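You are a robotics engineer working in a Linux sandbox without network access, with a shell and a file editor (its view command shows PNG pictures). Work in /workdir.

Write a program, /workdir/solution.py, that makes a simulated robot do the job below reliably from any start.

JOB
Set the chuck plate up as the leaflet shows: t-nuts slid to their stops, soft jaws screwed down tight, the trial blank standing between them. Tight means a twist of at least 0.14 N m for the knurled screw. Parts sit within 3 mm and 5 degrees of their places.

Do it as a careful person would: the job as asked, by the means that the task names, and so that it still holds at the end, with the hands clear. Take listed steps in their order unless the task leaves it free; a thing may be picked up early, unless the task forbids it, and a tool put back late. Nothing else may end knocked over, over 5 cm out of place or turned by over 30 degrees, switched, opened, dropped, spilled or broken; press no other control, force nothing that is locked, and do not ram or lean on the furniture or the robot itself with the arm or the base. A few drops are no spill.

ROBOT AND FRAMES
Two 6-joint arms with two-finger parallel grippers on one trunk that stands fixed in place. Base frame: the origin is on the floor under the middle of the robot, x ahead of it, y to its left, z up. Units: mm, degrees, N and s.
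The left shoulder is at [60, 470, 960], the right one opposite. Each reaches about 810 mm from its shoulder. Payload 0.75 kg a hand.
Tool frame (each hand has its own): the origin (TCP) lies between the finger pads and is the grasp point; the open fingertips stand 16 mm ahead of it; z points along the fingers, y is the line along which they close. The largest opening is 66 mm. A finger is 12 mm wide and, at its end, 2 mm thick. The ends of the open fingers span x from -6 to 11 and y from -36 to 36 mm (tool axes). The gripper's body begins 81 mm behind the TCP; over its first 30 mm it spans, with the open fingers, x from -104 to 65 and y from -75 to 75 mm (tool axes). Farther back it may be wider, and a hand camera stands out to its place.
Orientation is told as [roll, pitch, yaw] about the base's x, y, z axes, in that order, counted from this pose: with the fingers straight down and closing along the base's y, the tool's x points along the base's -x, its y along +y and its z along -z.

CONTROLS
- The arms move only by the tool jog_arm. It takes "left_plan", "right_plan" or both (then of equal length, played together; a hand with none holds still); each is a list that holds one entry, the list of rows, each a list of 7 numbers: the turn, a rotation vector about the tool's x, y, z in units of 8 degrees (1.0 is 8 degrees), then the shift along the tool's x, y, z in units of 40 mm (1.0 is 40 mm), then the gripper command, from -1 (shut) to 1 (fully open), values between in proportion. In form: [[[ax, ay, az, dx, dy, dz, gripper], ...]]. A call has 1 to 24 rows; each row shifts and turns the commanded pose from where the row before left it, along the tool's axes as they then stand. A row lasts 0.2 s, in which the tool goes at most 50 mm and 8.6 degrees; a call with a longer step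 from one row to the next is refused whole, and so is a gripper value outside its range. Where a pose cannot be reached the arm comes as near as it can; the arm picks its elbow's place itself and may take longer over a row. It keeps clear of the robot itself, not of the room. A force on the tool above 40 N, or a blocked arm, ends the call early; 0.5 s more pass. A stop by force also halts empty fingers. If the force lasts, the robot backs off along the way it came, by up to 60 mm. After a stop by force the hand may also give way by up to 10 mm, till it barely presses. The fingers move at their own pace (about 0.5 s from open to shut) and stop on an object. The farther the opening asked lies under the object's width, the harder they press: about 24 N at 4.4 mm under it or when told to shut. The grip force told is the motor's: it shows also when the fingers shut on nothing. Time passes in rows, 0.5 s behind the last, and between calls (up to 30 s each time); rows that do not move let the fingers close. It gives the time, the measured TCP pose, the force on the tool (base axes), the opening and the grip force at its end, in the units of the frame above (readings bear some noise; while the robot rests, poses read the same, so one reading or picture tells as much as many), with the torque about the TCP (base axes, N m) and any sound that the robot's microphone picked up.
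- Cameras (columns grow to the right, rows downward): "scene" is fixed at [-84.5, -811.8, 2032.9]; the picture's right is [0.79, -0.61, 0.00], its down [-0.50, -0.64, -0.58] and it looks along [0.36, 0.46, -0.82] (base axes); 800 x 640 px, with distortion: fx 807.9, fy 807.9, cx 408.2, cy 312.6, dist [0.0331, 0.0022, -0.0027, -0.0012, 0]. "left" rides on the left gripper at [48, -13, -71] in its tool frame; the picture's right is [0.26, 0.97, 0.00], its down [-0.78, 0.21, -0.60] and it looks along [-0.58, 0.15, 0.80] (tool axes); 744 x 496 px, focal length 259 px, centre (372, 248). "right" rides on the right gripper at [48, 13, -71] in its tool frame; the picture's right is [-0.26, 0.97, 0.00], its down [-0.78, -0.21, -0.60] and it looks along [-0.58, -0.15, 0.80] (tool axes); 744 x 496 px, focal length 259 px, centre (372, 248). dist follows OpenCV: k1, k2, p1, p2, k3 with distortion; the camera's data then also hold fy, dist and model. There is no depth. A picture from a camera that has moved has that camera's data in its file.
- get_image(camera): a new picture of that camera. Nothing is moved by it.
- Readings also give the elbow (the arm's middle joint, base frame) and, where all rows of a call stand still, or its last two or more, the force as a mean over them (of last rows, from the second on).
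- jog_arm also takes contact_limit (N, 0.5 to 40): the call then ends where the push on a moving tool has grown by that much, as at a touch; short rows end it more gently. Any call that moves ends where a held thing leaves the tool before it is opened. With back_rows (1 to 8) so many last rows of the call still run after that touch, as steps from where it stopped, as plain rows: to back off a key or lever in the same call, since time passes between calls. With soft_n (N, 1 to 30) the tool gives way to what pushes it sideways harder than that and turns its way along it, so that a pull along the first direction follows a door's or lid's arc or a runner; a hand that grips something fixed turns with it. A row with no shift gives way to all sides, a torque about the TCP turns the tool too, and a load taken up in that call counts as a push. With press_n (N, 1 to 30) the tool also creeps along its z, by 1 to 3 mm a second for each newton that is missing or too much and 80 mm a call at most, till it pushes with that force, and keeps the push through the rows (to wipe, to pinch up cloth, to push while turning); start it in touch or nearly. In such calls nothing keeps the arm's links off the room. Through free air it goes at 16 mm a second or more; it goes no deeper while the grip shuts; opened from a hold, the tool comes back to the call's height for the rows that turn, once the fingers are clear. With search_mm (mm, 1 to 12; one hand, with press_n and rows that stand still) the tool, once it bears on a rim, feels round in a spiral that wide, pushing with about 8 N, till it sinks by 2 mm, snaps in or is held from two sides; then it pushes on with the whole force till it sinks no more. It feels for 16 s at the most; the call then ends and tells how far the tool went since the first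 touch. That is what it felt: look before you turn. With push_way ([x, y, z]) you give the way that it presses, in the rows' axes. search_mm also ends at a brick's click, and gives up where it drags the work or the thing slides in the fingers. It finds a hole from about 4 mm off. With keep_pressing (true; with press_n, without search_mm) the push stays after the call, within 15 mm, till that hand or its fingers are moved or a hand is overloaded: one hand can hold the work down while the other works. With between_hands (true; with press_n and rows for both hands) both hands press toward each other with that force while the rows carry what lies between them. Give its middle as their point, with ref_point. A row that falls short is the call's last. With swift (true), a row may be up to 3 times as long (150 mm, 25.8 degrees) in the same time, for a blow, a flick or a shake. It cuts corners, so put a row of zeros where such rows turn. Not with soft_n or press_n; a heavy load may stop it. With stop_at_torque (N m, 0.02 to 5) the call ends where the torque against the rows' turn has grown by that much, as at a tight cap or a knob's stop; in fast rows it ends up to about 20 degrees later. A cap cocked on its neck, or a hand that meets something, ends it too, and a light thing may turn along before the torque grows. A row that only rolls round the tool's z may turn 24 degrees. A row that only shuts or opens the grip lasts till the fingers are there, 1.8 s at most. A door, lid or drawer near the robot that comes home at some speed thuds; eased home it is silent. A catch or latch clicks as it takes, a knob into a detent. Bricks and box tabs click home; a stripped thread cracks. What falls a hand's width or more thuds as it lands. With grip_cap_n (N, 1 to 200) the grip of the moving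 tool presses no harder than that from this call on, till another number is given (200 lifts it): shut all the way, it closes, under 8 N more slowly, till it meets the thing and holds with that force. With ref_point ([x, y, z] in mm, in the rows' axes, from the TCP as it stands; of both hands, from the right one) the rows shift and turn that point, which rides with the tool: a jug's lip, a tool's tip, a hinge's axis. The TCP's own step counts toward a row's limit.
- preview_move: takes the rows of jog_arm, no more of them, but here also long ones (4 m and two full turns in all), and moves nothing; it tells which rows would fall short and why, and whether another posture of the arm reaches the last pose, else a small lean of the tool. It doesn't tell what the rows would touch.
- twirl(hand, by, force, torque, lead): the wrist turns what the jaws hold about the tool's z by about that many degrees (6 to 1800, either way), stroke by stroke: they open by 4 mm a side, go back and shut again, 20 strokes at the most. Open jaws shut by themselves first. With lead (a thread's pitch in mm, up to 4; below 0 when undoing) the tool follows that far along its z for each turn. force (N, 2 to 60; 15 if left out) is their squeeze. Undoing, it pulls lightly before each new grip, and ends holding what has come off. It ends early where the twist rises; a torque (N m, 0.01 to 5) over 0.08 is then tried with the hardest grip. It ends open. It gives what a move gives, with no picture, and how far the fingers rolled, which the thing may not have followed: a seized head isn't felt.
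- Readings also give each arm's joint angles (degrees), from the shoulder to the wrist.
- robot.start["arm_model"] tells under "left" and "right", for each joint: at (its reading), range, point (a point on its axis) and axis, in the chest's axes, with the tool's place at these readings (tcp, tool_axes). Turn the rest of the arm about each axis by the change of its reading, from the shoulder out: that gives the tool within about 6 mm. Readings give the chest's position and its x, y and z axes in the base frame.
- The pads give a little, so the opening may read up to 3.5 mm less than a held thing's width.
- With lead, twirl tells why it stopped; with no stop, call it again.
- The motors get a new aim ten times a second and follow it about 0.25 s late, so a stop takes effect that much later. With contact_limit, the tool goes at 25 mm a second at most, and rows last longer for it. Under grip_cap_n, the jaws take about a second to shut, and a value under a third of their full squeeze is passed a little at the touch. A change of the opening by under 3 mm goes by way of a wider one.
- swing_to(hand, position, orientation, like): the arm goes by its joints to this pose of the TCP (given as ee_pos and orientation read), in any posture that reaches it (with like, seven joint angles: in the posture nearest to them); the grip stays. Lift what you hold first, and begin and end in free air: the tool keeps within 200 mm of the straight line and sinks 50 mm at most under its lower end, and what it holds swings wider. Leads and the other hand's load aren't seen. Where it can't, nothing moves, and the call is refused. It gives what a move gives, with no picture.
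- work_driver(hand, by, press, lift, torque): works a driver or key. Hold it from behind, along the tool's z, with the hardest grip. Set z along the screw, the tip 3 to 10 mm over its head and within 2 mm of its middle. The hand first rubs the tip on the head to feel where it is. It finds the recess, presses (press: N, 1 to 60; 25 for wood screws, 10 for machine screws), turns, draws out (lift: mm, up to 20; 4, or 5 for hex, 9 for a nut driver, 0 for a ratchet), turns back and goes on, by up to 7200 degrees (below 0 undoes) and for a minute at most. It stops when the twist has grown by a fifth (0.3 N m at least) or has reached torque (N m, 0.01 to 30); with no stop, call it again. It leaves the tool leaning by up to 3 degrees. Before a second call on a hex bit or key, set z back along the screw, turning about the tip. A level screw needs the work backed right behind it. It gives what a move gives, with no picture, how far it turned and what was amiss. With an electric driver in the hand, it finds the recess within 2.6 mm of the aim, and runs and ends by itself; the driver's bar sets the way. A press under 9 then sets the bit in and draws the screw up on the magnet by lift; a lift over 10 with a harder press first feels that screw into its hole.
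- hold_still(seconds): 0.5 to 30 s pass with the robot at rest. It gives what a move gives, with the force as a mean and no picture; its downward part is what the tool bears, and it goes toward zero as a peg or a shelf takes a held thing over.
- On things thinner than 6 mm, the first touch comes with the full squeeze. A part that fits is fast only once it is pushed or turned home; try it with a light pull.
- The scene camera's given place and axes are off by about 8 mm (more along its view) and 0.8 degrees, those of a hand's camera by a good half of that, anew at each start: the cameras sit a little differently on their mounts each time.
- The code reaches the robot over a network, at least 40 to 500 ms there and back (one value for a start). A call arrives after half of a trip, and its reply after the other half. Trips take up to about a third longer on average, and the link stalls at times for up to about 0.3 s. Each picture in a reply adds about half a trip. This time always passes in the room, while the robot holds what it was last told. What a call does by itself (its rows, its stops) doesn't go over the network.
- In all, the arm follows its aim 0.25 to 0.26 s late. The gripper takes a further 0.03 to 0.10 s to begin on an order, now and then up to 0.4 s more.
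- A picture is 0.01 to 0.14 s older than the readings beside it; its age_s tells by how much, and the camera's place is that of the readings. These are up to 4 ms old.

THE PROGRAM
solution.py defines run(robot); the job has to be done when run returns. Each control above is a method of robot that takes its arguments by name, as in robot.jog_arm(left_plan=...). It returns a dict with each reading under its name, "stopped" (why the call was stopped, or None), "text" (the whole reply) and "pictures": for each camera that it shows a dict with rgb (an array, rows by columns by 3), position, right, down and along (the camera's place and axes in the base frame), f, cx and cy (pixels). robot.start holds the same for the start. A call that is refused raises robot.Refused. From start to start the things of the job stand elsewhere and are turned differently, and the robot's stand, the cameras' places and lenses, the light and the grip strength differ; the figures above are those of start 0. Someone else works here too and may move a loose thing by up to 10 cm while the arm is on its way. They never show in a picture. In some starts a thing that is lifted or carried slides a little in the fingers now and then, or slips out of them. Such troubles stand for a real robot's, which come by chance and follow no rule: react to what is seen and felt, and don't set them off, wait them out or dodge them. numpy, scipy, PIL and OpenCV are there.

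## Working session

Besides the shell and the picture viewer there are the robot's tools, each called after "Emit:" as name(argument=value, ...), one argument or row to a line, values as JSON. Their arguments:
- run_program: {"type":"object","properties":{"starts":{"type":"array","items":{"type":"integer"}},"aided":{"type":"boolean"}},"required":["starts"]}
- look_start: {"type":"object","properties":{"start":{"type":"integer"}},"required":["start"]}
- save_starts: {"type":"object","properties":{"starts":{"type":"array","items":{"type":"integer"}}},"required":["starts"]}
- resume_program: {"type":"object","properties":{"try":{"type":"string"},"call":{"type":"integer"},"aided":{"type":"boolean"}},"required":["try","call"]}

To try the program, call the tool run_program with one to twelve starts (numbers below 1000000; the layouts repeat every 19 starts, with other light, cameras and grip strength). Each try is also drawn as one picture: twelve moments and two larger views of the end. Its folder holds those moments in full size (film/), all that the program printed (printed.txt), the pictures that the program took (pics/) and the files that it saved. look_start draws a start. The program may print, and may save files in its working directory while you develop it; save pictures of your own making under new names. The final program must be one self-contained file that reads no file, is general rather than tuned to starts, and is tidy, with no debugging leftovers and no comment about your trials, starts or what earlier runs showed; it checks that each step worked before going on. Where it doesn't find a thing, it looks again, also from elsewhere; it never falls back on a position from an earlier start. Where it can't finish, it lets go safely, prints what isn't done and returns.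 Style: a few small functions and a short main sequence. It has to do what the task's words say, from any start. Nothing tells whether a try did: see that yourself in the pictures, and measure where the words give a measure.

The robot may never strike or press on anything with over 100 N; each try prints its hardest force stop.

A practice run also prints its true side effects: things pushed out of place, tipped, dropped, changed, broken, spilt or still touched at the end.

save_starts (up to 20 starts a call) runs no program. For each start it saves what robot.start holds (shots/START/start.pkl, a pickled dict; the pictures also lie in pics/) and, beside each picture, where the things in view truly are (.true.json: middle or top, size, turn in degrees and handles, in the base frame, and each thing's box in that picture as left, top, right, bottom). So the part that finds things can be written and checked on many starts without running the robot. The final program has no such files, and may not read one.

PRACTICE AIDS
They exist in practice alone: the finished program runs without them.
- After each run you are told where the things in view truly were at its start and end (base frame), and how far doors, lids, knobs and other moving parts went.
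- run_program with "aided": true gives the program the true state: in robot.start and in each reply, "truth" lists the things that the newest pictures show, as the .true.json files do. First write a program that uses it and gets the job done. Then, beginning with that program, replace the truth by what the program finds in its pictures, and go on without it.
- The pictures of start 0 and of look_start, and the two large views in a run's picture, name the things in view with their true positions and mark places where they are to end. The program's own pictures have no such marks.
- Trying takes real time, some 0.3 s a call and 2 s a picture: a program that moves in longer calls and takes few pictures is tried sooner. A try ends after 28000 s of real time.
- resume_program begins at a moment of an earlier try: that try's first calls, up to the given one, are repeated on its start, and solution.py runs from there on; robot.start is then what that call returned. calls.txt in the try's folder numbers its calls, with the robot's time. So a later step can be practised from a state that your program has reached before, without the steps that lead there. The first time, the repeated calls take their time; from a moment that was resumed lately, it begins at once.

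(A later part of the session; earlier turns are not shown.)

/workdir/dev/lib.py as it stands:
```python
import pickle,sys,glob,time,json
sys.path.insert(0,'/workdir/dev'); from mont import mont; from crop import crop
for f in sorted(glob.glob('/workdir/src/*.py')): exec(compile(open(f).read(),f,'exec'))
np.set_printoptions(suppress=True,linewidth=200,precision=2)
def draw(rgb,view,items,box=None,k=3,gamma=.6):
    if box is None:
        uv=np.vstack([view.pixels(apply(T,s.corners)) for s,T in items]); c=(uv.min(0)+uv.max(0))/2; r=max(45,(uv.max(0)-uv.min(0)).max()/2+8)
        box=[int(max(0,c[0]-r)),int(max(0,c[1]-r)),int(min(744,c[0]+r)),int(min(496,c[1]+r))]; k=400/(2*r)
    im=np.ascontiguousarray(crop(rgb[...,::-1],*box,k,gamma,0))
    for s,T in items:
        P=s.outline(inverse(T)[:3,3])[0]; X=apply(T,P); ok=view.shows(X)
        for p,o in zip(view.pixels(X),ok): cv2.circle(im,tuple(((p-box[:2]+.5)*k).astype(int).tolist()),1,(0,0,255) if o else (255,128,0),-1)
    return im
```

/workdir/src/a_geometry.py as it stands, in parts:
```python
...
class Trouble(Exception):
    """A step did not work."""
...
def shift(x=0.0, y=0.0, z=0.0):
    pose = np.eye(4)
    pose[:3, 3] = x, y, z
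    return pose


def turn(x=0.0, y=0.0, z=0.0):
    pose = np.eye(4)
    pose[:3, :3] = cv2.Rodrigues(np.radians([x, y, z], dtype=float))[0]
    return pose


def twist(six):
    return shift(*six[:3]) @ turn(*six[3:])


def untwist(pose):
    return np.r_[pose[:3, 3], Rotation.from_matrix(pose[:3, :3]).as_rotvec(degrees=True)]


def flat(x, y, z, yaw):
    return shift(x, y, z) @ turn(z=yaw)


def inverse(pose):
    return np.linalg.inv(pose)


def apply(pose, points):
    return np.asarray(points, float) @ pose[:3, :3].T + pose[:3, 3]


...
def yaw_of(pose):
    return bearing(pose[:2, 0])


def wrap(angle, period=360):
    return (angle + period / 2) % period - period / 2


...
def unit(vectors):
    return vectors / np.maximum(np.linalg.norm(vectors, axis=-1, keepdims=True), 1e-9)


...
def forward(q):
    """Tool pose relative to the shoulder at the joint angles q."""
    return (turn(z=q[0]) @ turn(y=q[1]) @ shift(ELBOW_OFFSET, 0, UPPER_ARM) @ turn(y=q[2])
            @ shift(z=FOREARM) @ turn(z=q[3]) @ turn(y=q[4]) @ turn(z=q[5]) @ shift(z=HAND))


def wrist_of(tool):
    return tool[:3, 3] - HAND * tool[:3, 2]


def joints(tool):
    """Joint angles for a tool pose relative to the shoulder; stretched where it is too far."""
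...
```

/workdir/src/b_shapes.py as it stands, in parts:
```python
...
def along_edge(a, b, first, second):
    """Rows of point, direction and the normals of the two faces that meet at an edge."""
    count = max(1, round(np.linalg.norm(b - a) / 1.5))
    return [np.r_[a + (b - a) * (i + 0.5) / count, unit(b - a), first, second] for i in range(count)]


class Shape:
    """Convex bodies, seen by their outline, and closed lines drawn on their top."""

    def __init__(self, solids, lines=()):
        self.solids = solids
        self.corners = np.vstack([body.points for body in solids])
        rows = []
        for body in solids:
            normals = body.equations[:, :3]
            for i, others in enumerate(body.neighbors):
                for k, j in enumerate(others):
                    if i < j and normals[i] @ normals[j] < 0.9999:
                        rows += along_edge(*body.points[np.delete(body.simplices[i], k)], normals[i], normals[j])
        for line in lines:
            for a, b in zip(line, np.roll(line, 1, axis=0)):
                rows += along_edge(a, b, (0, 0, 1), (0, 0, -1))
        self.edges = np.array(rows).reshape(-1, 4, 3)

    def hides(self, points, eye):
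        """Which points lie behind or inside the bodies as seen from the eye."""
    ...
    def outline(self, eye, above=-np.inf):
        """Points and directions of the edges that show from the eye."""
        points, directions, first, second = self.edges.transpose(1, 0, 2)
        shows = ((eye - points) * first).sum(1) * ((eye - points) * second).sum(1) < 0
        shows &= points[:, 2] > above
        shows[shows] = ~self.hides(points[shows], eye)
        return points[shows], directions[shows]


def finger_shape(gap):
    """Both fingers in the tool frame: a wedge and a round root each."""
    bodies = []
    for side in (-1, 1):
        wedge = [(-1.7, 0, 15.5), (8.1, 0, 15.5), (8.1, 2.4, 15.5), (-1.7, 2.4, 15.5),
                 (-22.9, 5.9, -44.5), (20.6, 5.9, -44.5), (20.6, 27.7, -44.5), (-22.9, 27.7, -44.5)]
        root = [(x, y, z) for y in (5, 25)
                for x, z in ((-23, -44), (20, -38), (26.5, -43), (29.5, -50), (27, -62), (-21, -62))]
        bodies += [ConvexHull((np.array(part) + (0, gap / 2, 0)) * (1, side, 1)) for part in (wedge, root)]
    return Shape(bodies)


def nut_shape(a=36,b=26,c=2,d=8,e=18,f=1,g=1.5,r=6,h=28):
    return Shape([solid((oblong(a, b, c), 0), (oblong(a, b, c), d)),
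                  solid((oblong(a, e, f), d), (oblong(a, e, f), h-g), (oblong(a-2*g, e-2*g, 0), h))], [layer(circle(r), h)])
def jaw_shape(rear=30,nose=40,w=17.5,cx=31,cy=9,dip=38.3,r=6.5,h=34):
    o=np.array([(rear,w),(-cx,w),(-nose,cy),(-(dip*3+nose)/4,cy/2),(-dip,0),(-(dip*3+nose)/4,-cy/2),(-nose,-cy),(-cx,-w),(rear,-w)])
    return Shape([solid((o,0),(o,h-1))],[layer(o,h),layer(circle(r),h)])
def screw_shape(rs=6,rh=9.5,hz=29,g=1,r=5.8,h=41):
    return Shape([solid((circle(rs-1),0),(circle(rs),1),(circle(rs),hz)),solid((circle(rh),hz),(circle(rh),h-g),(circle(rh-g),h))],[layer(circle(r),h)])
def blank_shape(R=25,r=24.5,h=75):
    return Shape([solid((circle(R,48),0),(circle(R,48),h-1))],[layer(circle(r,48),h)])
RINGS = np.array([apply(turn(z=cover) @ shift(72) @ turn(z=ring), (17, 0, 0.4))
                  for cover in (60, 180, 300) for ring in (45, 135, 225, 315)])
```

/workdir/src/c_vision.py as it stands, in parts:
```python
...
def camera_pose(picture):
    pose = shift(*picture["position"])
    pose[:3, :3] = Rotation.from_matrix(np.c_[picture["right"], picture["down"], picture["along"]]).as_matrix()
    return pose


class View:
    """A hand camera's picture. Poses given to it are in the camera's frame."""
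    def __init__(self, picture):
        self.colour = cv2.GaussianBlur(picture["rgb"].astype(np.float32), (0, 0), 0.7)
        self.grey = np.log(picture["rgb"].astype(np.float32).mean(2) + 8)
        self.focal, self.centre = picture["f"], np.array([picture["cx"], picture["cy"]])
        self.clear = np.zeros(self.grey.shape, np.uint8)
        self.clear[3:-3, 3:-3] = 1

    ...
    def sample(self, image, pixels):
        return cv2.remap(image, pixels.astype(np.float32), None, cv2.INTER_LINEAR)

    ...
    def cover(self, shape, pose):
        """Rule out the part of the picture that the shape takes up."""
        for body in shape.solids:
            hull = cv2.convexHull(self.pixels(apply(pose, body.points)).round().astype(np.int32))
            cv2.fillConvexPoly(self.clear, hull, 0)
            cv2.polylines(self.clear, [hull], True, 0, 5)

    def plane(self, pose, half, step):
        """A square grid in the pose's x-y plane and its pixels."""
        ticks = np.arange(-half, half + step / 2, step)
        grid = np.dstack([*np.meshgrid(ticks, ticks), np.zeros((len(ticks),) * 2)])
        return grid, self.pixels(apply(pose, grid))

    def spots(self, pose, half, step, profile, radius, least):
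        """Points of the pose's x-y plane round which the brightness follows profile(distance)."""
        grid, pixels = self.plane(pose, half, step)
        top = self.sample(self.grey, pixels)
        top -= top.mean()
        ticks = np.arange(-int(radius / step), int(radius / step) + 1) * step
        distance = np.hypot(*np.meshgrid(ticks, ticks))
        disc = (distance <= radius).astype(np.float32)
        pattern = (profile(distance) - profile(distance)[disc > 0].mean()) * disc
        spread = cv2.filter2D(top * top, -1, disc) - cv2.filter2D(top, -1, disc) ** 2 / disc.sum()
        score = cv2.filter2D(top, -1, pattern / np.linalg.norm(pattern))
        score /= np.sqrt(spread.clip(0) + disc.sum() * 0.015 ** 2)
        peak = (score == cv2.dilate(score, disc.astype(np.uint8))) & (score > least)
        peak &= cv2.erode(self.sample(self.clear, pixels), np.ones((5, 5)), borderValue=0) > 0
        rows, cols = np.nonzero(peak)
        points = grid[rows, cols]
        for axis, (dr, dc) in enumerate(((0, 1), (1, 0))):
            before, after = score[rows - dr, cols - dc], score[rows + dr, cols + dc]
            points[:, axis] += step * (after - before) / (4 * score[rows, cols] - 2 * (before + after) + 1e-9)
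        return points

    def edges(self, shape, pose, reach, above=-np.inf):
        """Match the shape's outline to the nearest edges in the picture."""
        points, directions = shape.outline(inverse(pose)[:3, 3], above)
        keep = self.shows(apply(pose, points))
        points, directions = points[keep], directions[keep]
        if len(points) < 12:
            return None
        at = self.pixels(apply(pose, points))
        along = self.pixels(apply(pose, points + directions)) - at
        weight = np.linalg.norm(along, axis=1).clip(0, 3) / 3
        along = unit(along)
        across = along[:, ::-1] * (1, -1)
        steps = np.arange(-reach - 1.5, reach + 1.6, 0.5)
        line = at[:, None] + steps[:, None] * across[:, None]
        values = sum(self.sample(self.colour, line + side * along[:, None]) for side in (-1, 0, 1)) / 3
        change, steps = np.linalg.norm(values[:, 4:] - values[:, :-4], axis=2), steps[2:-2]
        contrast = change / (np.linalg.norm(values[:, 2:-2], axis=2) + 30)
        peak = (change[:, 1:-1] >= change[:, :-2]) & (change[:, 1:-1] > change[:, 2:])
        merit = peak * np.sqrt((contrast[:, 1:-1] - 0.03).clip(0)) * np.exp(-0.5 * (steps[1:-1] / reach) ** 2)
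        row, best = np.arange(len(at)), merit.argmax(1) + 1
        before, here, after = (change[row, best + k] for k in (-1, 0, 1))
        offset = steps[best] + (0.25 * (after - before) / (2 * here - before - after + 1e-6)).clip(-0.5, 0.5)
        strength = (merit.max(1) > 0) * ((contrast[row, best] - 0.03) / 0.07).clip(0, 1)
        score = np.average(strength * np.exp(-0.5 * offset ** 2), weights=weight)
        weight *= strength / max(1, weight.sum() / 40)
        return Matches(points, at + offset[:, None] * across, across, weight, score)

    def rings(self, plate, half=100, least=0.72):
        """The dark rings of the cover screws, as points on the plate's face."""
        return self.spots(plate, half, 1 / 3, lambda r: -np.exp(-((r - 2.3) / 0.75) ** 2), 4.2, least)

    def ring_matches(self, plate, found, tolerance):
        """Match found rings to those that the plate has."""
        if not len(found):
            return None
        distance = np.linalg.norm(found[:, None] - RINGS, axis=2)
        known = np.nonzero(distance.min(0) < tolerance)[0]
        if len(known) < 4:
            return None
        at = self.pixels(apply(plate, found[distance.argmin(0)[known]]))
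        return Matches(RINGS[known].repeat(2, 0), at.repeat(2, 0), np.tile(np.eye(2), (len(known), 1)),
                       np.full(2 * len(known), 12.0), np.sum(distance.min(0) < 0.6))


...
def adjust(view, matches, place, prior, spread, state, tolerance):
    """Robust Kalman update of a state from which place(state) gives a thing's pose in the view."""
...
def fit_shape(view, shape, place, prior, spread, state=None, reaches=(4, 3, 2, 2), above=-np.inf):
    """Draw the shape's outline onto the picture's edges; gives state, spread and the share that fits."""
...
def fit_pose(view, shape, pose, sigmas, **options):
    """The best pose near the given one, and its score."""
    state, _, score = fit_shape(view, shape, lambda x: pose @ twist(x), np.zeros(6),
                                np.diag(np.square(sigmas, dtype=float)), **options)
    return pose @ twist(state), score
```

View /workdir/v/m.jpg

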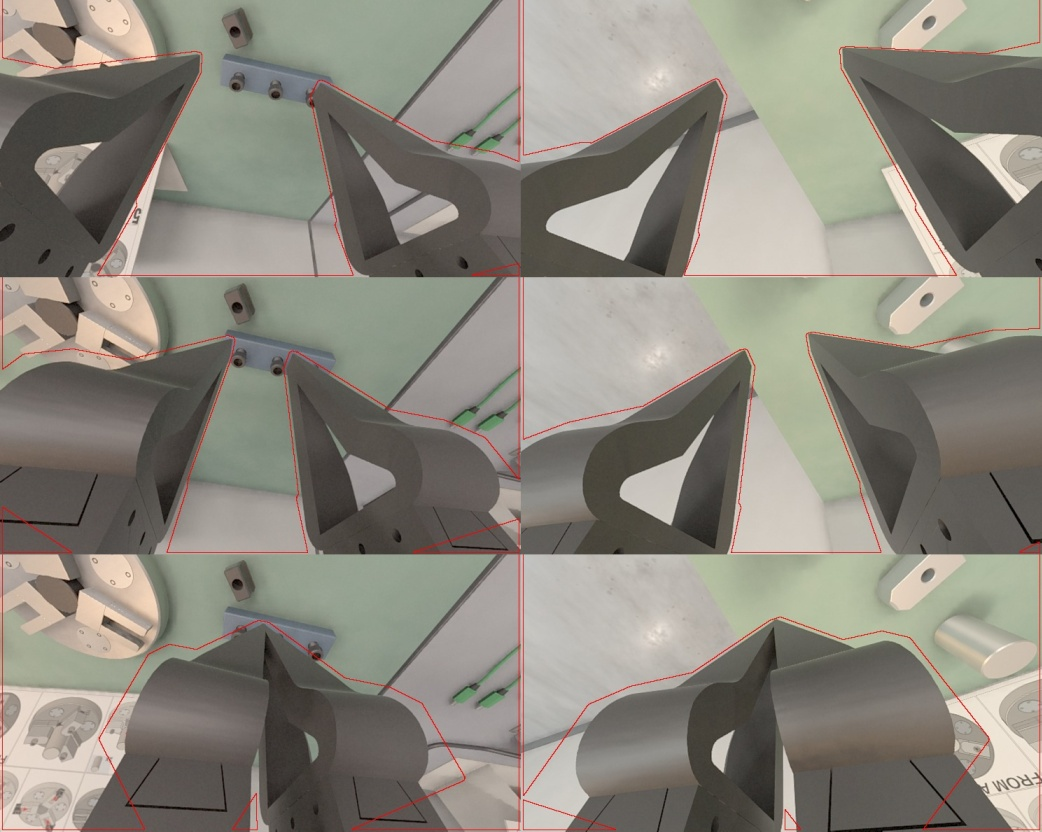

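```bash
cd /workdir; python3 - <<'E'
s=open('src/b_shapes.py').read()
s=s.replace('''    def __init__(self, solids, lines=()):
        self.solids = solids
''','''    def __init__(self, solids, lines=(), dark=False):
        self.solids, self.dark = solids, dark
''')
s=s.replace('''    return [np.r_[a + (b - a) * (i + 0.5) / count, unit(b - a), first, second] for i in range(count)]''',
'''    direction = unit(b - a) * (1 if (b - a) @ np.cross(first, second) >= 0 else -1)
    return [np.r_[a + (b - a) * (i + 0.5) / count, direction, first, second] for i in range(count)]''')
s=s.replace('''        shows = ((eye - points) * first).sum(1) * ((eye - points) * second).sum(1) < 0
        shows &= points[:, 2] > above
        shows[shows] = ~self.hides(points[shows], eye)
        return points[shows], directions[shows]''','''        facing = np.sign(((eye - points) * first).sum(1))
        shows = (facing * ((eye - points) * second).sum(1) < 0) & (points[:, 2] > above)
        shows[shows] = ~self.hides(points[shows], eye)
        return points[shows], (directions * facing[:, None])[shows]''')
s=s.replace('"""Points and directions of the edges that show from the eye."""','"""Points and directions (anticlockwise) of the edges that show from the eye."""')
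s=s.replace("    return Shape(bodies)","    return Shape(bodies, dark=True)")
open('src/b_shapes.py','w').write(s)
s=open('src/c_vision.py').read()
s=s.replace("across = along[:, ::-1] * (1, -1)","across = along[:, ::-1] * (-1, 1)")
s=s.replace('''        change, steps = np.linalg.norm(values[:, 4:] - values[:, :-4], axis=2), steps[2:-2]
''','''        rise, steps = values[:, 4:] - values[:, :-4], steps[2:-2]
        change = np.linalg.norm(rise.clip(0) if shape.dark else rise, axis=2)
''')
s=s.replace('''        self.focal,''','''        self.green = (np.log(self.colour + 8) @ np.float32([-0.5, 1, -0.5]))
        self.focal,''')
s=s.replace('''    def spots(self, pose, half, step, profile, radius, least):
        """Points of the pose's x-y plane round which the brightness follows profile(distance)."""
        grid, pixels = self.plane(pose, half, step)
        top = self.sample(self.grey, pixels)''','''    def spots(self, image, pose, half, step, profile, radius, least):
        """Points of the pose's x-y plane round which the image follows profile(distance)."""
        grid, pixels = self.plane(pose, half, step)
        top = self.sample(image, pixels)''')
s=s.replace("self.spots(plate, half,","self.spots(self.grey, plate, half,")
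open('src/c_vision.py','w').write(s)
E
cat > src/d_arm.py <<'E'
# ---------------------------------------------------------------- arms

class Calibration:
    """Kalman filter for what an arm's readings miss, fed by its camera.

    The state: joint offsets, the stand's pose, sag, the camera's mount, a small rest that holds
    only near the last look, and the place and yaw of the thing that is being looked at.
    """
    JOINTS, STAND, SAG, MOUNT, REST, THING = (slice(*ends) for ends in
                                              ((0, 6), (6, 12), (12, 15), (15, 21), (21, 27), (27, 30)))
    SIGMAS = np.array([1, 1, 1, 3, 2, 6, 4, 4, 5, 0.6, 0.6, 0.1, 0.6, 0.8, 0.8,
                       5, 5, 5, 0.4, 0.4, 0.4, 0.5, 0.5, 0.4, 0.12, 0.12, 0.1, 30, 30, 15])

    def __init__(self, shoulder, mount):
        self.shoulder, self.nominal_mount = shoulder, mount
        self.state, self.spread = np.zeros(len(self.SIGMAS)), np.diag(self.SIGMAS ** 2)

    def hand(self, q, state=None):
        state = self.state if state is None else state
        upper, fore, hand = np.sin(np.radians([q[1] + 11, q[1] + q[2], q[1] + q[2] + q[4]]))
        levers = 0.6 * (upper + fore) + 0.12 * hand - 1, fore + 0.2 * hand - 1, hand
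        q = q + state[self.JOINTS]
        q[[1, 2, 4]] += state[self.SAG] * levers
        return self.shoulder @ twist(state[self.STAND]) @ forward(q) @ twist(state[self.REST])

    def mount(self, state=None):
        return self.nominal_mount @ twist((self.state if state is None else state)[self.MOUNT])

    def joints_for(self, pose):
        tool = inverse(self.shoulder) @ pose
        for _ in range(4):
            q = joints(tool)
            tool = forward(q) @ inverse(self.hand(q)) @ pose
        return joints(tool)

    def fade(self, part, keep):
        """Keep only that share of a part of the state."""
        factor = np.ones(len(self.state))
        factor[part] = keep
        self.state = self.state * factor
        self.spread = self.spread * np.outer(factor, factor) + np.diag((1 - factor ** 2) * self.SIGMAS ** 2)


class Arm:
    """One arm with its fingers and its camera; poses are true poses of the tool."""

    def __init__(self, robot, name):
        self.robot, self.name, self.side = robot, name, 1 if name == "left" else -1
        self.shoulder = shift(60, 470 * self.side, 960)
        self.read(robot.start)
        self.aim = forward(self.q)
        mount = inverse(self.shoulder @ self.aim) @ camera_pose(robot.start["pictures"][name])
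        self.model = Calibration(self.shoulder, mount)
        self.opening, self.load = 66.0, 0.0
        self.leads = np.zeros(6)            # which way each joint moved last
        self.slack = np.zeros((6, 3))       # learnt extra lead of the aim, by joint and way
        self.looked_from, self.watched = self.q, None

    def read(self, reply):
        tool = shift(*reply[self.name + "_ee_pos"])
        tool[:3, :3] = Rotation.from_euler("xyz", reply[self.name + "_orientation"], degrees=True).as_matrix()
        self.q = joints(inverse(self.shoulder) @ tool @ DOWN)
        self.gap = reply[self.name + "_finger_gap"]

    @property
    def pose(self):
        return self.model.hand(self.q)

    @property
    def camera(self):
        return self.pose @ self.model.mount()

    def strain(self, pose):
        """How far a pose lies beyond what is comfortable; at most 0 where it can be taken."""
        q = self.model.joints_for(pose)
        beyond = np.linalg.norm(wrist_of(inverse(self.shoulder) @ pose @ inverse(self.model.hand(q)) @
                                         self.shoulder @ np.eye(4)))
        tool = forward(q) @ inverse(self.model.hand(q)) @ pose
        return max(np.linalg.norm(wrist_of(tool)) - REACH, abs(q[5]) - 168, q[4] - 120, 20 - q[4], q[1] - 66)

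    def lead(self, q):
        """How far the aim must lie from the joint angles q for friction and weight."""
        tool = forward(q)
        reach = np.hypot(*wrist_of(tool)[:2])
        band = np.array([0.11, 0.17 + 0.0013 * reach, 0.4, 0.15, 0.15, 0.15])
        sag = np.array([0, 0.375 + 0.0014 * reach, 0.375, 0, 0, 0]) + self.load * np.array([0, 0.1, 0.08, 0, 0, 0])
        return band * self.leads - sag + self.slack[range(6), self.leads.astype(int)]

    def send(self, aims, **options):
        """Run the aim through these poses, and tell why that stopped, if it did."""
        rows = []
        for aim in aims:
            step = untwist(inverse(self.aim) @ aim)
            parts = int(max(np.linalg.norm(step[:3]) / 49, np.linalg.norm(step[3:]) / 8.5)) + 1
            for k in range(parts):
                ahead = apply(turn(*-step[3:] * k / parts), step[:3])
                rows.append(np.r_[step[3:] / 8 / parts, ahead / 40 / parts, self.opening / 33 - 1].tolist())
            self.aim = aim
        for first in range(0, len(rows), 24):
            reply = self.robot.jog_arm(**{self.name + "_plan": [rows[first:first + 24]]}, **options)
            self.read(reply)
            if reply["stopped"]:
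                self.aim = forward(self.q)
                return reply["stopped"]
        return None

    def move(self, goal, step=32.0):
        """Go to the goal in a straight line, by about step mm a row."""
        start, end = self.q, self.model.joints_for(goal)
        a, b = forward(start), forward(end)
        rows = int(max(np.linalg.norm((b - a)[:3, 3]), 4.5 * abs(end - start)[3:].max()) / step) + 1
        last, aims = start, []
        for share in np.r_[np.arange(1, rows) / rows, 1 - 0.3 / rows, 1]:
            tool = forward(start + share * (end - start))
            tool[:3, 3] = (a + share * (b - a))[:3, 3]
            q = joints(tool)
            moves = abs(q - last) > 0.03
            self.leads = np.where(moves, np.sign(q - last), self.leads)
            last = np.where(moves, q, last)
            aims.append(forward(q + self.lead(q)))
        stopped = self.send(aims)
        if stopped:
            raise Trouble(f"the {self.name} arm was stopped: {stopped}")

    def miss(self, goal):
        return untwist(inverse(goal @ TIPS) @ self.pose @ TIPS)

    def settle(self, goal, within=0.6, step=32.0):
        """Go to a goal in free air and correct what friction leaves."""
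        for _ in range(6):
            self.move(goal, step)
            lacking = (joints(self.aim) - self.q - self.lead(self.q)).clip(-0.4, 0.4)
            self.slack[range(6), self.leads.astype(int)] += 0.7 * lacking
            miss = self.miss(goal)
            if np.linalg.norm(miss[:3]) < within and np.linalg.norm(miss[3:]) < within:
                return

    def grip(self, opening):
        self.opening = opening
        self.send([self.aim] * 2)

    def look(self):
        picture = self.robot.get_image(camera=self.name)["pictures"][self.name]
        self.q = joints(inverse(self.shoulder) @ camera_pose(picture) @ inverse(self.model.nominal_mount))
        self.model.fade(Calibration.REST, np.exp(-0.02 - np.linalg.norm(self.q - self.looked_from) / 30))
        self.looked_from = self.q
        return View(picture)

    def view(self):
        """A new picture with the fingers ruled out."""
        view = self.look()
        view.cover(finger_shape(self.gap), inverse(self.model.mount()))
        return view

    def find_fingers(self, view):
        """Work out where the camera sits from the outline of the fingers."""
        model = self.model
        state, spread, score = fit_shape(view, finger_shape(self.gap), lambda x: inverse(model.mount(x)), model.state,
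                                         model.spread, reaches=(28, 20, 12, 8, 4, 2, 2), above=-28)
        if score > 0.75:
            model.state, model.spread = state, spread
        return score

    def watch(self, thing, rough):
        """Make the thing, roughly at that pose, the calibration's landmark; gives its pose in the view."""
        model, part = self.model, Calibration.THING
        place = np.r_[rough[:2, 3], yaw_of(rough)]
        offset = (place - model.state[part])
        offset[2] = wrap(offset[2])
        if thing is not self.watched:
            model.fade(part, 0)
            model.state[part], offset = place, np.zeros(3)
        self.watched = thing
        guess = model.state.copy()
        guess[part] += offset
        return guess, lambda x: inverse(model.hand(self.q, x) @ model.mount(x)) @ flat(*x[part][:2], rough[2, 3], x[part][2])


E
cat > dev/stub.py <<'E'
class Stub:
    def __init__(s,start): s.start=start
    def get_image(s,camera): return s.next
E
cat > dev/t.py <<'E'
exec(open('dev/lib.py').read()); exec(open('dev/stub.py').read())
for s in range(19):
    st=pickle.load(open(f'shots/{s}/start.pkl','rb')); R=Stub(st); R.next=st
    for h in('left','right'):
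        A=Arm(R,h); t=time.time(); sc=A.find_fingers(A.look()); M=Calibration.MOUNT
        print(s,h,round(sc,2),A.model.mount()[:3,3]-[48,-13*A.side,-71],A.model.state[M][3:],np.sqrt(np.diag(A.model.spread))[M],round(time.time()-t,2))
E
python3 dev/t.py
```

```text
0 left 0.96 [ 1.3  -1.28 -4.67] [-0.39 -0.12  0.14] [0.56 0.36 0.34 0.24 0.31 0.11] 0.09
0 right 0.95 [-1.55  1.38  4.57] [-0.37  0.27  0.16] [0.51 0.3  0.29 0.22 0.3  0.1 ] 0.08
1 left 0.97 [2.1  0.39 1.  ] [-0.27  0.11 -0.17] [0.56 0.33 0.31 0.23 0.32 0.1 ] 0.08
1 right 0.96 [ 1.72 -0.47 -0.07] [ 0.08 -0.08  0.14] [0.55 0.33 0.31 0.23 0.31 0.11] 0.08
2 left 0.99 [-3.58  0.35  0.71] [ 0.11  0.15 -0.41] [0.5  0.3  0.29 0.22 0.29 0.1 ] 0.08
2 right 0.96 [ 4.09 -6.26  2.72] [ 0.11 -0.14 -0.12] [0.56 0.33 0.29 0.23 0.32 0.11] 0.08
3 left 0.95 [-1.37  7.36 -1.36] [ 0.07 -0.01  0.26] [0.53 0.32 0.3  0.22 0.3  0.1 ] 0.1
3 right 0.94 [-1.05  0.42  4.86] [-0.29  0.2  -0.01] [0.51 0.29 0.28 0.22 0.3  0.1 ] 0.09
4 left 0.95 [4.65 1.19 3.92] [-0.19  0.03  0.21] [0.57 0.32 0.31 0.23 0.32 0.11] 0.1
4 right 0.93 [-4.54 -1.53  6.66] [ 0.17 -0.28 -0.18] [0.47 0.27 0.27 0.21 0.29 0.09] 0.11
5 left 0.98 [ 2.23 -0.07 -1.64] [-0.43  0.06  0.73] [0.56 0.35 0.32 0.24 0.31 0.11] 0.06
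5 right 0.99 [-3.23 -0.42  1.46] [0.22 0.06 0.26] [0.5  0.3  0.28 0.21 0.29 0.1 ] 0.07
6 left 0.95 [-0.04  3.93 -3.78] [-0.11  0.06  0.18] [0.55 0.34 0.32 0.23 0.31 0.1 ] 0.07
6 right 0.47 [ 0.4  -0.2  -0.25] [0. 0. 0.] [5.  5.  5.  0.4 0.4 0.4] 0.06
7 left 0.95 [-2.33  1.65  2.75] [-0.31 -0.06 -0.06] [0.51 0.3  0.28 0.22 0.3  0.1 ] 0.11
7 right 0.96 [-3.91 -5.14  3.78] [-0.2  -0.01  0.11] [0.48 0.29 0.26 0.21 0.29 0.09] 0.1
8 left 0.96 [-2.92 -2.63  3.93] [-0.28  0.07 -0.08] [0.5  0.3  0.29 0.22 0.3  0.1 ] 0.08
8 right 0.44 [-0.2  -0.43 -0.39] [0. 0. 0.] [5.  5.  5.  0.4 0.4 0.4] 0.11
9 left 0.97 [-4.75 -0.93  0.16] [-0.2   0.17 -0.27] [0.49 0.31 0.29 0.22 0.29 0.1 ] 0.11
9 right 0.98 [-4.66 -0.13  4.16] [ 0.14 -0.07 -0.18] [0.47 0.29 0.27 0.21 0.29 0.1 ] 0.08
10 left 0.94 [ 1.89 -0.54  0.67] [-0.34 -0.15  0.37] [0.55 0.33 0.32 0.23 0.31 0.1 ] 0.09
10 right 0.97 [-3.88 -3.33 10.82] [-0.03 -0.13  0.28] [0.46 0.25 0.24 0.2  0.29 0.09] 0.08
11 left 0.67 [-1.1   0.48  0.15] [0. 0. 0.] [5.  5.  5.  0.4 0.4 0.4] 0.08
11 right 0.97 [ 0.12 -0.12  6.09] [-0.14  0.07 -0.21] [0.51 0.29 0.28 0.21 0.31 0.1 ] 0.08
12 left 0.94 [ 2.88 -4.52 -2.3 ] [-0.2  -0.15  0.14] [0.58 0.35 0.36 0.24 0.32 0.11] 0.08
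12 right 0.92 [-1.7   1.31  4.36] [-0.02  0.21 -0.31] [0.51 0.3  0.29 0.22 0.3  0.1 ] 0.08
13 left 0.97 [ 4.63  0.47 -3.43] [-0.07  0.03  0.37] [0.59 0.36 0.34 0.24 0.32 0.11] 0.08
13 right 0.97 [-1.16 -2.13  8.26] [-0.06  0.18  0.08] [0.5  0.27 0.26 0.21 0.3  0.09] 0.08
14 left 0.97 [0.38 0.13 2.22] [-0.1  -0.04 -0.03] [0.53 0.31 0.3  0.22 0.31 0.1 ] 0.08
14 right 0.98 [ 1.65 -3.61  6.54] [-0.28 -0.04 -0.1 ] [0.53 0.29 0.27 0.22 0.31 0.1 ] 0.1
15 left 0.93 [ 4.04 -2.02 -2.15] [-0.11  0.03  0.39] [0.59 0.35 0.34 0.24 0.32 0.11] 0.08
15 right 0.96 [ 4.41  1.92 -5.75] [-0.12 -0.1   0.27] [0.6  0.38 0.36 0.25 0.32 0.12] 0.08
16 left 0.96 [ 0.36 -4.14 -5.07] [-0.04 -0.04 -0.07] [0.56 0.36 0.36 0.24 0.31 0.11] 0.08
16 right 0.94 [ 0.25  2.3  -0.18] [ 0.31 -0.06  0.16] [0.54 0.36 0.32 0.24 0.31 0.1 ] 0.08
17 left 0.98 [1.09 3.52 2.34] [ 0.1   0.19 -0.18] [0.54 0.31 0.29 0.22 0.31 0.1 ] 0.08
17 right 0.98 [ 5.45  1.92 -6.95] [-0.2  -0.06  0.26] [0.61 0.39 0.37 0.25 0.32 0.11] 0.08
18 left 0.97 [ 8.07  2.96 -2.54] [-0.2   0.08 -0.12] [0.62 0.37 0.34 0.24 0.33 0.12] 0.08
18 right 0.97 [-1.86 -3.06 -5.69] [-0.2  -0.02  0.16] [0.54 0.35 0.32 0.23 0.3  0.1 ] 0.08
```

```bash
cd /workdir; python3 - <<'E'
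s=open('src/d_arm.py').read()
i=s.index("    def watch(self")
s=s[:i]+'''    def track(self, thing, rough, fit):
        """Refine a thing's rough pose and the calibration together.

        fit(place, prior, spread, guess) measures the picture and gives a state and its spread.
        """
        model, part = self.model, Calibration.THING
        seen = np.r_[rough[:2, 3], yaw_of(rough)]

        def place(x):
            return inverse(model.hand(self.q, x) @ model.mount(x)) @ flat(*x[part][:2], rough[2, 3], x[part][2])

        for fresh in ([True] if thing is not self.watched else [False, True]):
            if fresh:
                model.fade(part, 0)
                model.state[part] = seen
            guess = model.state.copy()
            guess[part] = seen[0], seen[1], guess[part][2] + wrap(seen[2] - guess[part][2])
            state, spread = fit(place, model.state, model.spread, guess)
            change = state - model.state
            if change @ np.linalg.solve(model.spread, change) < 40:
                model.state, model.spread, self.watched = state, spread, thing
                thing.pose = flat(*state[part][:2], rough[2, 3], state[part][2])
                return True
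        self.watched = None
        return False


'''
s=s.replace('''        beyond = np.linalg.norm(wrist_of(inverse(self.shoulder) @ pose @ inverse(self.model.hand(q)) @
                                         self.shoulder @ np.eye(4)))
''','')
open('src/d_arm.py','w').write(s)
s=open('src/c_vision.py').read()
s=s.replace("np.exp(-0.5 * offset ** 2)","np.exp(-2 * (offset / reach) ** 2)")
open('src/c_vision.py','w').write(s)
s=open('src/b_shapes.py').read()
s=s.replace("RINGS = np","""class Kind:
    \"\"\"A sort of part: its shape, standing on z = 0 with its hole on the z axis, and how it is held.\"\"\"

    def __init__(self, name, shape, hole, period, width, depth, weight, radius):
        self.name, self.shape, self.hole, self.period = name, shape, hole, period
        self.width, self.depth, self.weight, self.radius = width, depth, weight, radius
        self.height = shape.corners[:, 2].max()


NUT = Kind("t-nut", nut_shape(), hole=6, period=180, width=18, depth=8, weight=1.0, radius=22)
JAW = Kind("soft jaw", jaw_shape(), hole=6.5, period=360, width=35, depth=18, weight=2.5, radius=41)
SCREW = Kind("screw", screw_shape(), hole=5.8, period=0, width=19, depth=9, weight=0.4, radius=10)
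BLANK = Kind("blank", blank_shape(), hole=0, period=0, width=50, depth=22, weight=4.0, radius=25)
RINGS = np""")
open('src/b_shapes.py','w').write(s)
E
cat > src/e_find.py <<'E'
# ---------------------------------------------------------------- finding things

class Thing:
    def __init__(self, kind, pose):
        self.kind, self.pose = kind, pose


def find_parts(arm, view, kind, around, half, above=-np.inf):
    """Poses and scores of the parts of a kind that stand near a pose and at its height."""
    eye = inverse(arm.camera)
    top = eye @ shift(*around[:3, 3]) @ shift(z=kind.height)
    if kind.hole:
        spots = view.spots(view.grey, top, half, 0.6, lambda r: np.tanh(r - kind.hole), kind.hole + 2.6, 0.7)
    else:
        spots = view.spots(view.green, top, half, 2, lambda r: np.tanh(r - kind.radius), kind.radius + 7, 0.55)
    found = []
    for spot in spots:
        poses = [eye @ flat(*(around[:3, 3] + spot), yaw) for yaw in range(0, max(kind.period, 1), 7)]
        scores = [getattr(view.edges(kind.shape, pose, 5, above), "score", 0) for pose in poses]
        if max(scores) > 0.35:
            pose, score = fit_pose(view, kind.shape, poses[np.argmax(scores)], (3, 3, 2, 1, 1, 6), above=above)
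            found.append((arm.camera @ pose, score))
    return found


def track_part(arm, view, thing, rough, above=-np.inf):
    def fit(place, prior, spread, guess):
        return fit_shape(view, thing.kind.shape, place, prior, spread, guess, above=above)[:2]
    return arm.track(thing, rough, fit)


def match_ring_pattern(found, limit):
    """Shift, turn and scale, as complex numbers, that lay the plate's rings best on the found ones."""
    seen, rings = found[:, :2] @ (1, 1j), RINGS[:, :2] @ (1, 1j)
    best = 3.4, None
    for first, second in itertools.combinations(seen, 2):
        scales = (first - second) / (rings[:, None] - rings + 1e-9)
        offsets = first - scales * rings[:, None]
        likely = (abs(abs(scales) - 1) < 0.15) & (abs(np.angle(scales, deg=True)) < 61) & (abs(offsets) < limit)
        for scale, offset in zip(scales[likely], offsets[likely]):
            distance = abs(seen[:, None] - (scale * rings + offset)).min(0)
            score = (1 - (distance / 5) ** 2).clip(0).sum()
            if score > best[0]:
                best = score, (offset, scale)
    return best[1]


def track_plate(arm, view, plate, limit=15):
    """Measure the plate, which lies within the limit of where it was, by the rings of its covers."""
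    pose = inverse(arm.camera) @ plate.pose
    found = view.rings(pose, 95 + limit, 0.62)
    pattern = match_ring_pattern(found, limit)
    if pattern is None:
        return False
    offset, scale = pattern
    rough = flat(offset.real, offset.imag, 0, np.angle(scale, deg=True))
    expected = apply(rough, RINGS * abs(scale))
    matches = view.ring_matches(pose, found, expected, 6)
    if matches is None:
        return False
    pose, loose = pose @ rough, np.diag([20, 20, 20, 4, 4, 10]) ** 2
    state, _ = adjust(view, matches, lambda x: pose @ twist(x), np.zeros(6), loose, np.zeros(6), 30)
    pose = pose @ twist(adjust(view, matches, lambda x: pose @ twist(x), np.zeros(6), loose, state, 3)[0])
    matches = view.ring_matches(pose, view.rings(pose, 100, 0.7), RINGS, 1.5)
    if matches is None or matches.score < 5:
        return False

    def fit(place, prior, spread, guess):
        for tolerance in (100, 3, 0.6):
            guess, after = adjust(view, matches, place, prior, spread, guess, tolerance)
        return guess, after
    return arm.track(plate, plate.pose @ rough, fit)


E
python3 - <<'E'
s=open('/workdir/src/c_vision.py').read()
s=s.replace("def ring_matches(self, plate, found, tolerance):","def ring_matches(self, plate, found, expected, tolerance):").replace("found[:, None] - RINGS","found[:, None] - expected").replace("np.sum(distance.min(0) < 0.6))","len(known))")
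s=s.replace("def rings(self, plate, half=100, least=0.72):","def rings(self, plate, half, least):")
open('/workdir/src/c_vision.py','w').write(s)
E
cat > dev/t3.py <<'E'
exec(open('dev/lib.py').read()); exec(open('dev/stub.py').read())
K={'t-nut':NUT,'soft jaw':JAW,'knurled screw':SCREW,'trial blank':BLANK}
OBS=[]
for s in (2,5,7,17):
    st=pickle.load(open(f'shots/{s}/start.pkl','rb')); R=Stub(st); L=pickle.load(open(f'runs/007_start{s}/log.pkl','rb')); T=L[0][1]
    for h in('left','right'):
        A=Arm(R,h); R.next=[l for l in L[1:] if l[0]=='open_'+h][0][1]; A.gap=66; print(s,h,'fingers',A.find_fingers(A.look()))
        t=T['bare chuck plate'][0]; P=Thing(None,flat(*t['centre'][:2],FACE,t['yaw']+30)); out=[]
        for l in L[1:]:
            if l[0]=='plate_'+h:
                R.next=l[1]; v=A.view(); t0=time.time(); before=A.pose; pb=P.pose; ok=track_plate(A,v,P,50 if A.watched is None else 15)
                e=untwist(inverse(inverse(pb)@before)@inverse(P.pose)@A.pose); out.append('%.1f/%.1f'%(np.linalg.norm(e[:3]),np.linalg.norm(e[3:])) if ok else 'X')
        print(' '.join(out),round(time.time()-t0,2)); print(A.model.state[:21])
        for l in L[1:]:
            if l[0][:2] in('hi','lo') and l[0].endswith(h):
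                R.next=l[1]; v=A.view(); out=[]
                for n,k in K.items():
                    z=745 if k is SCREW else TABLE
                    for pose,sc in find_parts(A,v,k,shift(*A.pose[:2,3],z),150,above=20 if k is SCREW else -9):
                        tr=[t for t in l[1]['truth'] if t['name']==n]; d=[np.linalg.norm(t['centre'][:2]-pose[:2,3]) for t in tr]
                        good=len(d) and min(d)<22
                        out.append('%s%s %.2f z%.1f'%('' if good else 'FALSE ',n,sc,pose[2,3]-z))
                        if good and sc>.5: OBS.append((n,l[0][:2],l[1]['pictures'][h],v.clear,inverse(A.camera)@flat(*pose[:2,3],z,yaw_of(pose)),inverse(A.camera)@pose))
                print('  ',l[0],out)
pickle.dump(OBS,open('dev/pobs.pkl','wb'))
E
time python3 dev/t3.py
```

```text
2 left fingers 0.9689526552510348
35.9/29.4 0.7/0.1 0.1/0.0 0.5/0.1 0.5/0.2 0.8/0.2 0.4/0.1 0.4/0.0 0.5/0.1 0.5/0.0 0.4/0.1 X 1.1/0.1 0.7/0.0 1.0/0.0 0.6/0.1 X 0.4/0.0 X 0.5/0.0 0.7/0.0 X 0.2
[-0.29 -0.02  0.18  2.    0.25 -0.14 -0.11 -0.12 -1.    0.1  -0.06 -0.    0.1   0.06  0.09 -1.72  2.95  2.47  0.3   0.24 -0.27]
   hi t-nut_left ['t-nut 0.87 z-0.4', 'FALSE knurled screw 0.63 z-1.4']
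   lo t-nut_left ['t-nut 0.82 z-0.4', 'FALSE knurled screw 0.42 z-4.3']
   hi t-nut_left ['t-nut 0.92 z-0.7', 't-nut 0.79 z-0.6', 'FALSE soft jaw 0.38 z-0.6', 'FALSE knurled screw 0.59 z-0.4', 'FALSE knurled screw 0.61 z-0.8']
   lo t-nut_left ['t-nut 0.87 z-1.1', 't-nut 0.82 z-0.5', 'FALSE soft jaw 0.30 z-1.2', 'FALSE knurled screw 0.44 z-0.4', 'FALSE knurled screw 0.40 z-2.7']
   hi knurled screw_left ['FALSE t-nut 0.43 z0.1', 'FALSE t-nut 0.35 z-0.3', 'FALSE t-nut 0.39 z0.8', 'FALSE t-nut 0.36 z1.1', 'FALSE soft jaw 0.46 z0.8', 'FALSE soft jaw 0.31 z0.5', 'FALSE soft jaw 0.32 z0.5', 'knurled screw 0.91 z-2.0', 'knurled screw 0.46 z-0.3', 'knurled screw 0.92 z-0.7', 'knurled screw 0.95 z-1.4']
   lo knurled screw_left ['FALSE t-nut 0.30 z1.7', 'FALSE t-nut 0.30 z1.1', 'knurled screw 0.92 z-2.8', 'knurled screw 0.93 z-1.9']
2 right fingers 0.9792073233224147
47.6/27.1 3.0/0.3 0.2/0.0 0.3/0.0 0.4/0.1 0.4/0.1 0.2/0.0 0.6/0.1 0.27
[-0.29 -0.01 -0.21  4.01 -2.15  2.08  0.22 -0.28  1.84  0.06  0.3  -0.   -0.03  0.15 -0.02 -6.63 -3.6   0.72  0.19 -0.18 -0.15]
   hi soft jaw_right ['FALSE t-nut 0.31 z0.1', 'soft jaw 0.86 z-2.0', 'FALSE knurled screw 0.40 z1.5']
   lo soft jaw_right ['FALSE t-nut 0.28 z2.4', 'soft jaw 0.89 z-1.6', 'FALSE knurled screw 0.47 z0.0']
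   hi soft jaw_right ['FALSE t-nut 0.25 z0.2', 'FALSE t-nut 0.28 z-0.2', 'soft jaw 0.88 z-1.2', 'soft jaw 0.78 z-2.2', 'FALSE knurled screw 0.44 z0.5', 'FALSE knurled screw 0.34 z1.4']
   lo soft jaw_right ['FALSE t-nut 0.30 z2.6', 'soft jaw 0.79 z-1.3', 'soft jaw 0.88 z-1.5', 'FALSE knurled screw 0.43 z-0.8', 'FALSE knurled screw 0.45 z0.9']
   hi trial blank_right ['trial blank 0.86 z-0.1']
   lo trial blank_right ['trial blank 0.73 z0.3']
5 left fingers 0.9150460006496595
19.8/25.7 0.3/0.2 0.8/0.1 0.6/0.2 0.7/0.1 1.2/0.5 0.5/0.1 0.4/0.0 0.4/0.1 0.2/0.0 0.6/0.1 0.6/0.1 0.3/0.0 0.6/0.0 0.6/0.1 0.4/0.0 0.0/0.1 0.4/0.0 0.3/0.1 X 0.3/0.0 0.2/0.0 0.23
[ 0.25  0.26 -0.37 -4.24 -2.12  8.12  0.    0.63  0.66 -0.02 -0.04  0.    0.03  0.31  0.04 -0.35 -1.69 -2.73 -0.64  0.33  0.79]
   hi t-nut_left ['t-nut 0.90 z0.0', 'FALSE t-nut 0.40 z0.5', 'FALSE t-nut 0.38 z0.1', 'FALSE t-nut 0.32 z0.4', 'FALSE soft jaw 0.25 z-0.5', 'FALSE soft jaw 0.25 z-0.5', 'FALSE knurled screw 0.60 z-1.2', 'knurled screw 0.89 z-1.4', 'knurled screw 0.89 z-1.6', 'knurled screw 0.82 z-1.3']
   lo t-nut_left ['t-nut 0.82 z-0.1', 'FALSE t-nut 0.32 z0.5', 'FALSE t-nut 0.31 z0.7', 'FALSE knurled screw 0.42 z-3.8', 'knurled screw 0.92 z-1.6', 'knurled screw 0.95 z-1.0']
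   hi t-nut_left ['t-nut 0.82 z-1.3', 't-nut 0.85 z-0.0', 'FALSE soft jaw 0.36 z-0.5', 'FALSE knurled screw 0.46 z-0.2', 'FALSE knurled screw 0.53 z-1.2']
   lo t-nut_left ['t-nut 0.83 z-0.7', 't-nut 0.82 z-0.1', 'FALSE soft jaw 0.30 z-1.0', 'FALSE knurled screw 0.38 z-0.1', 'FALSE knurled screw 0.38 z-4.2']
   hi knurled screw_left ['FALSE t-nut 0.39 z-0.2', 't-nut 0.85 z-0.2', 'FALSE t-nut 0.31 z-0.3', 'FALSE t-nut 0.45 z0.2', 'FALSE t-nut 0.37 z0.8', 'FALSE soft jaw 0.26 z-1.0', 'FALSE soft jaw 0.44 z-0.2', 'FALSE soft jaw 0.36 z-0.1', 'FALSE soft jaw 0.43 z-0.2', 'knurled screw 0.86 z-1.5', 'FALSE knurled screw 0.59 z-0.3', 'knurled screw 0.44 z0.4', 'knurled screw 0.90 z-1.0', 'knurled screw 0.91 z-0.9']
   lo knurled screw_left ['FALSE t-nut 0.33 z1.1', 'FALSE t-nut 0.31 z1.1', 'knurled screw 0.93 z-2.5', 'knurled screw 0.92 z-1.8']
5 right fingers 0.9901626742492651
53.9/23.8 2.4/0.2 0.8/0.2 0.7/0.1 0.5/0.1 0.1/0.0 0.2/0.0 0.3/0.1 0.26
[-0.19 -0.01  0.21  1.38  0.84  6.11  0.2   0.24  0.66  0.15  0.14 -0.   -0.09 -0.17  0.18  0.25  2.09  3.33  0.38  0.2   0.26]
   hi soft jaw_right ['FALSE t-nut 0.29 z1.0', 'soft jaw 0.91 z-2.7', 'FALSE knurled screw 0.39 z1.5']
   lo soft jaw_right ['soft jaw 0.86 z-2.7', 'FALSE knurled screw 0.44 z0.1']
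   hi soft jaw_right ['FALSE t-nut 0.28 z1.0', 'soft jaw 0.90 z-3.0', 'FALSE knurled screw 0.35 z1.4', 'trial blank 0.88 z-0.4']
   lo soft jaw_right ['soft jaw 0.85 z-2.5', 'FALSE knurled screw 0.46 z1.0']
   hi trial blank_right ['trial blank 0.84 z-0.1']
   lo trial blank_right ['trial blank 0.75 z-0.1']
7 left fingers 0.9246303632900412
31.2/38.9 6.9/0.2 0.5/0.4 0.5/0.0 0.4/0.1 0.4/0.1 0.6/0.2 0.5/0.0 0.5/0.0 0.5/0.1 0.4/0.1 1.0/0.2 0.7/0.0 0.8/0.1 X 1.2/0.1 0.6/0.1 0.6/0.0 0.5/0.1 0.4/0.1 0.7/0.1 X 0.18
[-0.05 -0.14  0.19 -0.42  1.22 -8.75  0.03 -0.19 -1.28 -0.21  0.12 -0.    0.09 -0.14  0.02 -0.16  0.89  3.71 -0.27 -0.08  0.05]
   hi t-nut_left ['FALSE t-nut 0.37 z0.2', 'FALSE t-nut 0.40 z0.1', 't-nut 0.84 z-0.6', 'FALSE t-nut 0.32 z0.5', 't-nut 0.80 z-1.4', 'FALSE soft jaw 0.29 z-1.0', 'knurled screw 0.79 z-0.5', 'knurled screw 0.76 z-0.4', 'FALSE knurled screw 0.62 z-0.9', 'knurled screw 0.75 z-0.3', 'FALSE knurled screw 0.55 z-0.9', 'FALSE trial blank 0.26 z0.7', 'FALSE trial blank 0.25 z1.0']
   lo t-nut_left ['FALSE t-nut 0.37 z0.4', 'FALSE t-nut 0.29 z-0.0', 't-nut 0.80 z-0.8', 'knurled screw 0.86 z-1.6', 'knurled screw 0.78 z-1.6', 'FALSE knurled screw 0.32 z-3.3', 'knurled screw 0.77 z-1.4']
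   hi t-nut_left ['t-nut 0.80 z-0.4', 't-nut 0.88 z-1.0', 'FALSE soft jaw 0.33 z-1.6', 'FALSE knurled screw 0.57 z-0.4', 'FALSE knurled screw 0.59 z-1.8']
   lo t-nut_left ['t-nut 0.72 z-1.1', 'FALSE knurled screw 0.28 z-1.5']
   hi knurled screw_left ['FALSE t-nut 0.37 z0.3', 'FALSE t-nut 0.31 z-0.3', 'FALSE t-nut 0.38 z0.8', 'FALSE t-nut 0.37 z0.8', 'FALSE soft jaw 0.29 z0.2', 'knurled screw 0.90 z-2.5', 'knurled screw 0.34 z-0.4', 'knurled screw 0.93 z-1.5', 'knurled screw 0.93 z-1.6']
   lo knurled screw_left ['FALSE t-nut 0.26 z0.5', 'FALSE t-nut 0.28 z0.8', 'FALSE t-nut 0.34 z1.4', 'knurled screw 0.89 z-3.0', 'knurled screw 0.93 z-2.6', 'knurled screw 0.92 z-2.4']
7 right fingers 0.9761251581798557
47.2/30.5 0.2/0.0 0.4/0.1 0.2/0.1 0.2/0.0 0.1/0.0 0.1/0.0 0.3/0.0 0.27
[ 0.03  0.1   0.05 -0.85 -0.53  0.13 -0.06  0.01 -0.53 -0.21 -0.16  0.    0.01  0.09  0.21 -3.65  1.96  6.45 -0.15  0.07  0.1 ]
   hi soft jaw_right ['FALSE t-nut 0.40 z0.1', 'FALSE t-nut 0.41 z0.1', 'soft jaw 0.88 z-2.5', 'soft jaw 0.88 z-1.9', 'FALSE knurled screw 0.39 z0.4', 'FALSE knurled screw 0.42 z1.6']
   lo soft jaw_right ['FALSE t-nut 0.41 z1.1', 'FALSE t-nut 0.38 z1.7', 'FALSE t-nut 0.29 z-0.7', 'soft jaw 0.79 z-2.3', 'soft jaw 0.89 z-1.7', 'FALSE knurled screw 0.53 z-1.4', 'FALSE knurled screw 0.46 z0.4']
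   hi soft jaw_right ['FALSE t-nut 0.26 z1.2', 'FALSE t-nut 0.29 z1.2', 'FALSE t-nut 0.39 z0.3', 'soft jaw 0.85 z-2.5', 'soft jaw 0.93 z-2.0', 'FALSE knurled screw 0.29 z1.2', 'FALSE knurled screw 0.44 z1.5', 'FALSE knurled screw 0.35 z0.0']
   lo soft jaw_right ['FALSE t-nut 0.22 z0.4', 'soft jaw 0.74 z-2.2', 'soft jaw 0.86 z-1.9', 'FALSE knurled screw 0.41 z-1.0', 'FALSE knurled screw 0.46 z-0.1', 'FALSE knurled screw 0.28 z0.1']
   hi trial blank_right ['trial blank 0.84 z-1.1']
   lo trial blank_right ['trial blank 0.64 z-0.1']
17 left fingers 0.9472040147296381
38.1/32.1 1.0/0.2 0.8/0.3 0.3/0.1 0.7/0.3 0.2/0.0 0.6/0.1 0.3/0.1 0.7/0.1 0.7/0.1 0.6/0.0 0.8/0.1 0.9/0.0 0.5/0.0 0.5/0.0 0.5/0.0 0.5/0.1 1.0/0.0 0.4/0.0 X 0.9/0.0 0.7/0.1 0.25
[-0.12 -0.    0.27 -3.41 -1.55  0.05  0.19  0.24 -1.35 -0.04 -0.26 -0.    0.03  0.48 -0.1   2.58 -0.76  1.75  0.34  0.27 -0.06]
   hi t-nut_left ['t-nut 0.91 z-0.8', 't-nut 0.89 z-0.2', 't-nut 0.89 z-0.5', 'FALSE soft jaw 0.39 z-1.0', 'FALSE knurled screw 0.56 z-0.1', 'FALSE knurled screw 0.63 z-0.2', 'FALSE knurled screw 0.62 z-1.2']
   lo t-nut_left ['t-nut 0.84 z-0.6', 'FALSE knurled screw 0.43 z-3.6']
   hi t-nut_left ['t-nut 0.90 z-0.1', 't-nut 0.87 z-0.6', 'FALSE knurled screw 0.64 z-1.0', 'FALSE knurled screw 0.59 z-1.4']
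   lo t-nut_left ['t-nut 0.83 z-0.3', 't-nut 0.81 z-1.2', 'FALSE knurled screw 0.44 z-4.1', 'FALSE knurled screw 0.25 z-1.6']
   hi knurled screw_left ['FALSE t-nut 0.40 z0.3', 'FALSE t-nut 0.42 z0.1', 'FALSE soft jaw 0.45 z-0.3', 'FALSE soft jaw 0.33 z-0.2', 'knurled screw 0.92 z-1.0', 'knurled screw 0.92 z-1.0']
   lo knurled screw_left ['FALSE t-nut 0.33 z0.2', 'FALSE t-nut 0.25 z0.2', 'FALSE soft jaw 0.30 z-0.4', 'FALSE soft jaw 0.33 z0.6', 'knurled screw 0.94 z-2.2', 'knurled screw 0.91 z-2.0']
17 right fingers 0.9721612827963907
47.6/31.7 0.6/0.2 0.5/0.2 0.3/0.0 0.4/0.0 0.7/0.1 0.4/0.1 0.5/0.1 0.26
[ 0.    0.12  0.42 -1.02 -0.94 -0.94 -0.03  0.01 -0.78 -0.13 -0.34 -0.   -0.08 -0.04  0.19  1.12 -0.42 -8.63 -0.16 -0.13  0.21]
   hi soft jaw_right ['FALSE t-nut 0.28 z1.2', 'soft jaw 0.92 z-2.6', 'FALSE knurled screw 0.42 z1.3', 'trial blank 0.86 z-0.6']
   lo soft jaw_right ['soft jaw 0.84 z-2.8', 'FALSE knurled screw 0.43 z0.7', 'trial blank 0.82 z-1.0']
   hi soft jaw_right ['FALSE t-nut 0.24 z0.8', 'FALSE t-nut 0.40 z-1.0', 'soft jaw 0.86 z-2.3', 'soft jaw 0.87 z-2.9', 'FALSE knurled screw 0.44 z1.3', 'FALSE knurled screw 0.44 z1.2']
   lo soft jaw_right ['FALSE t-nut 0.37 z2.1', 'soft jaw 0.74 z-2.9', 'soft jaw 0.81 z-2.7', 'FALSE knurled screw 0.45 z-1.0', 'FALSE knurled screw 0.46 z-0.3']
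   hi trial blank_right ['FALSE knurled screw 0.31 z-0.2', 'trial blank 0.89 z-0.9']
   lo trial blank_right ['trial blank 0.76 z-1.4']
real	1m5.075s
user	1m4.865s
sys	0m1.332s
```

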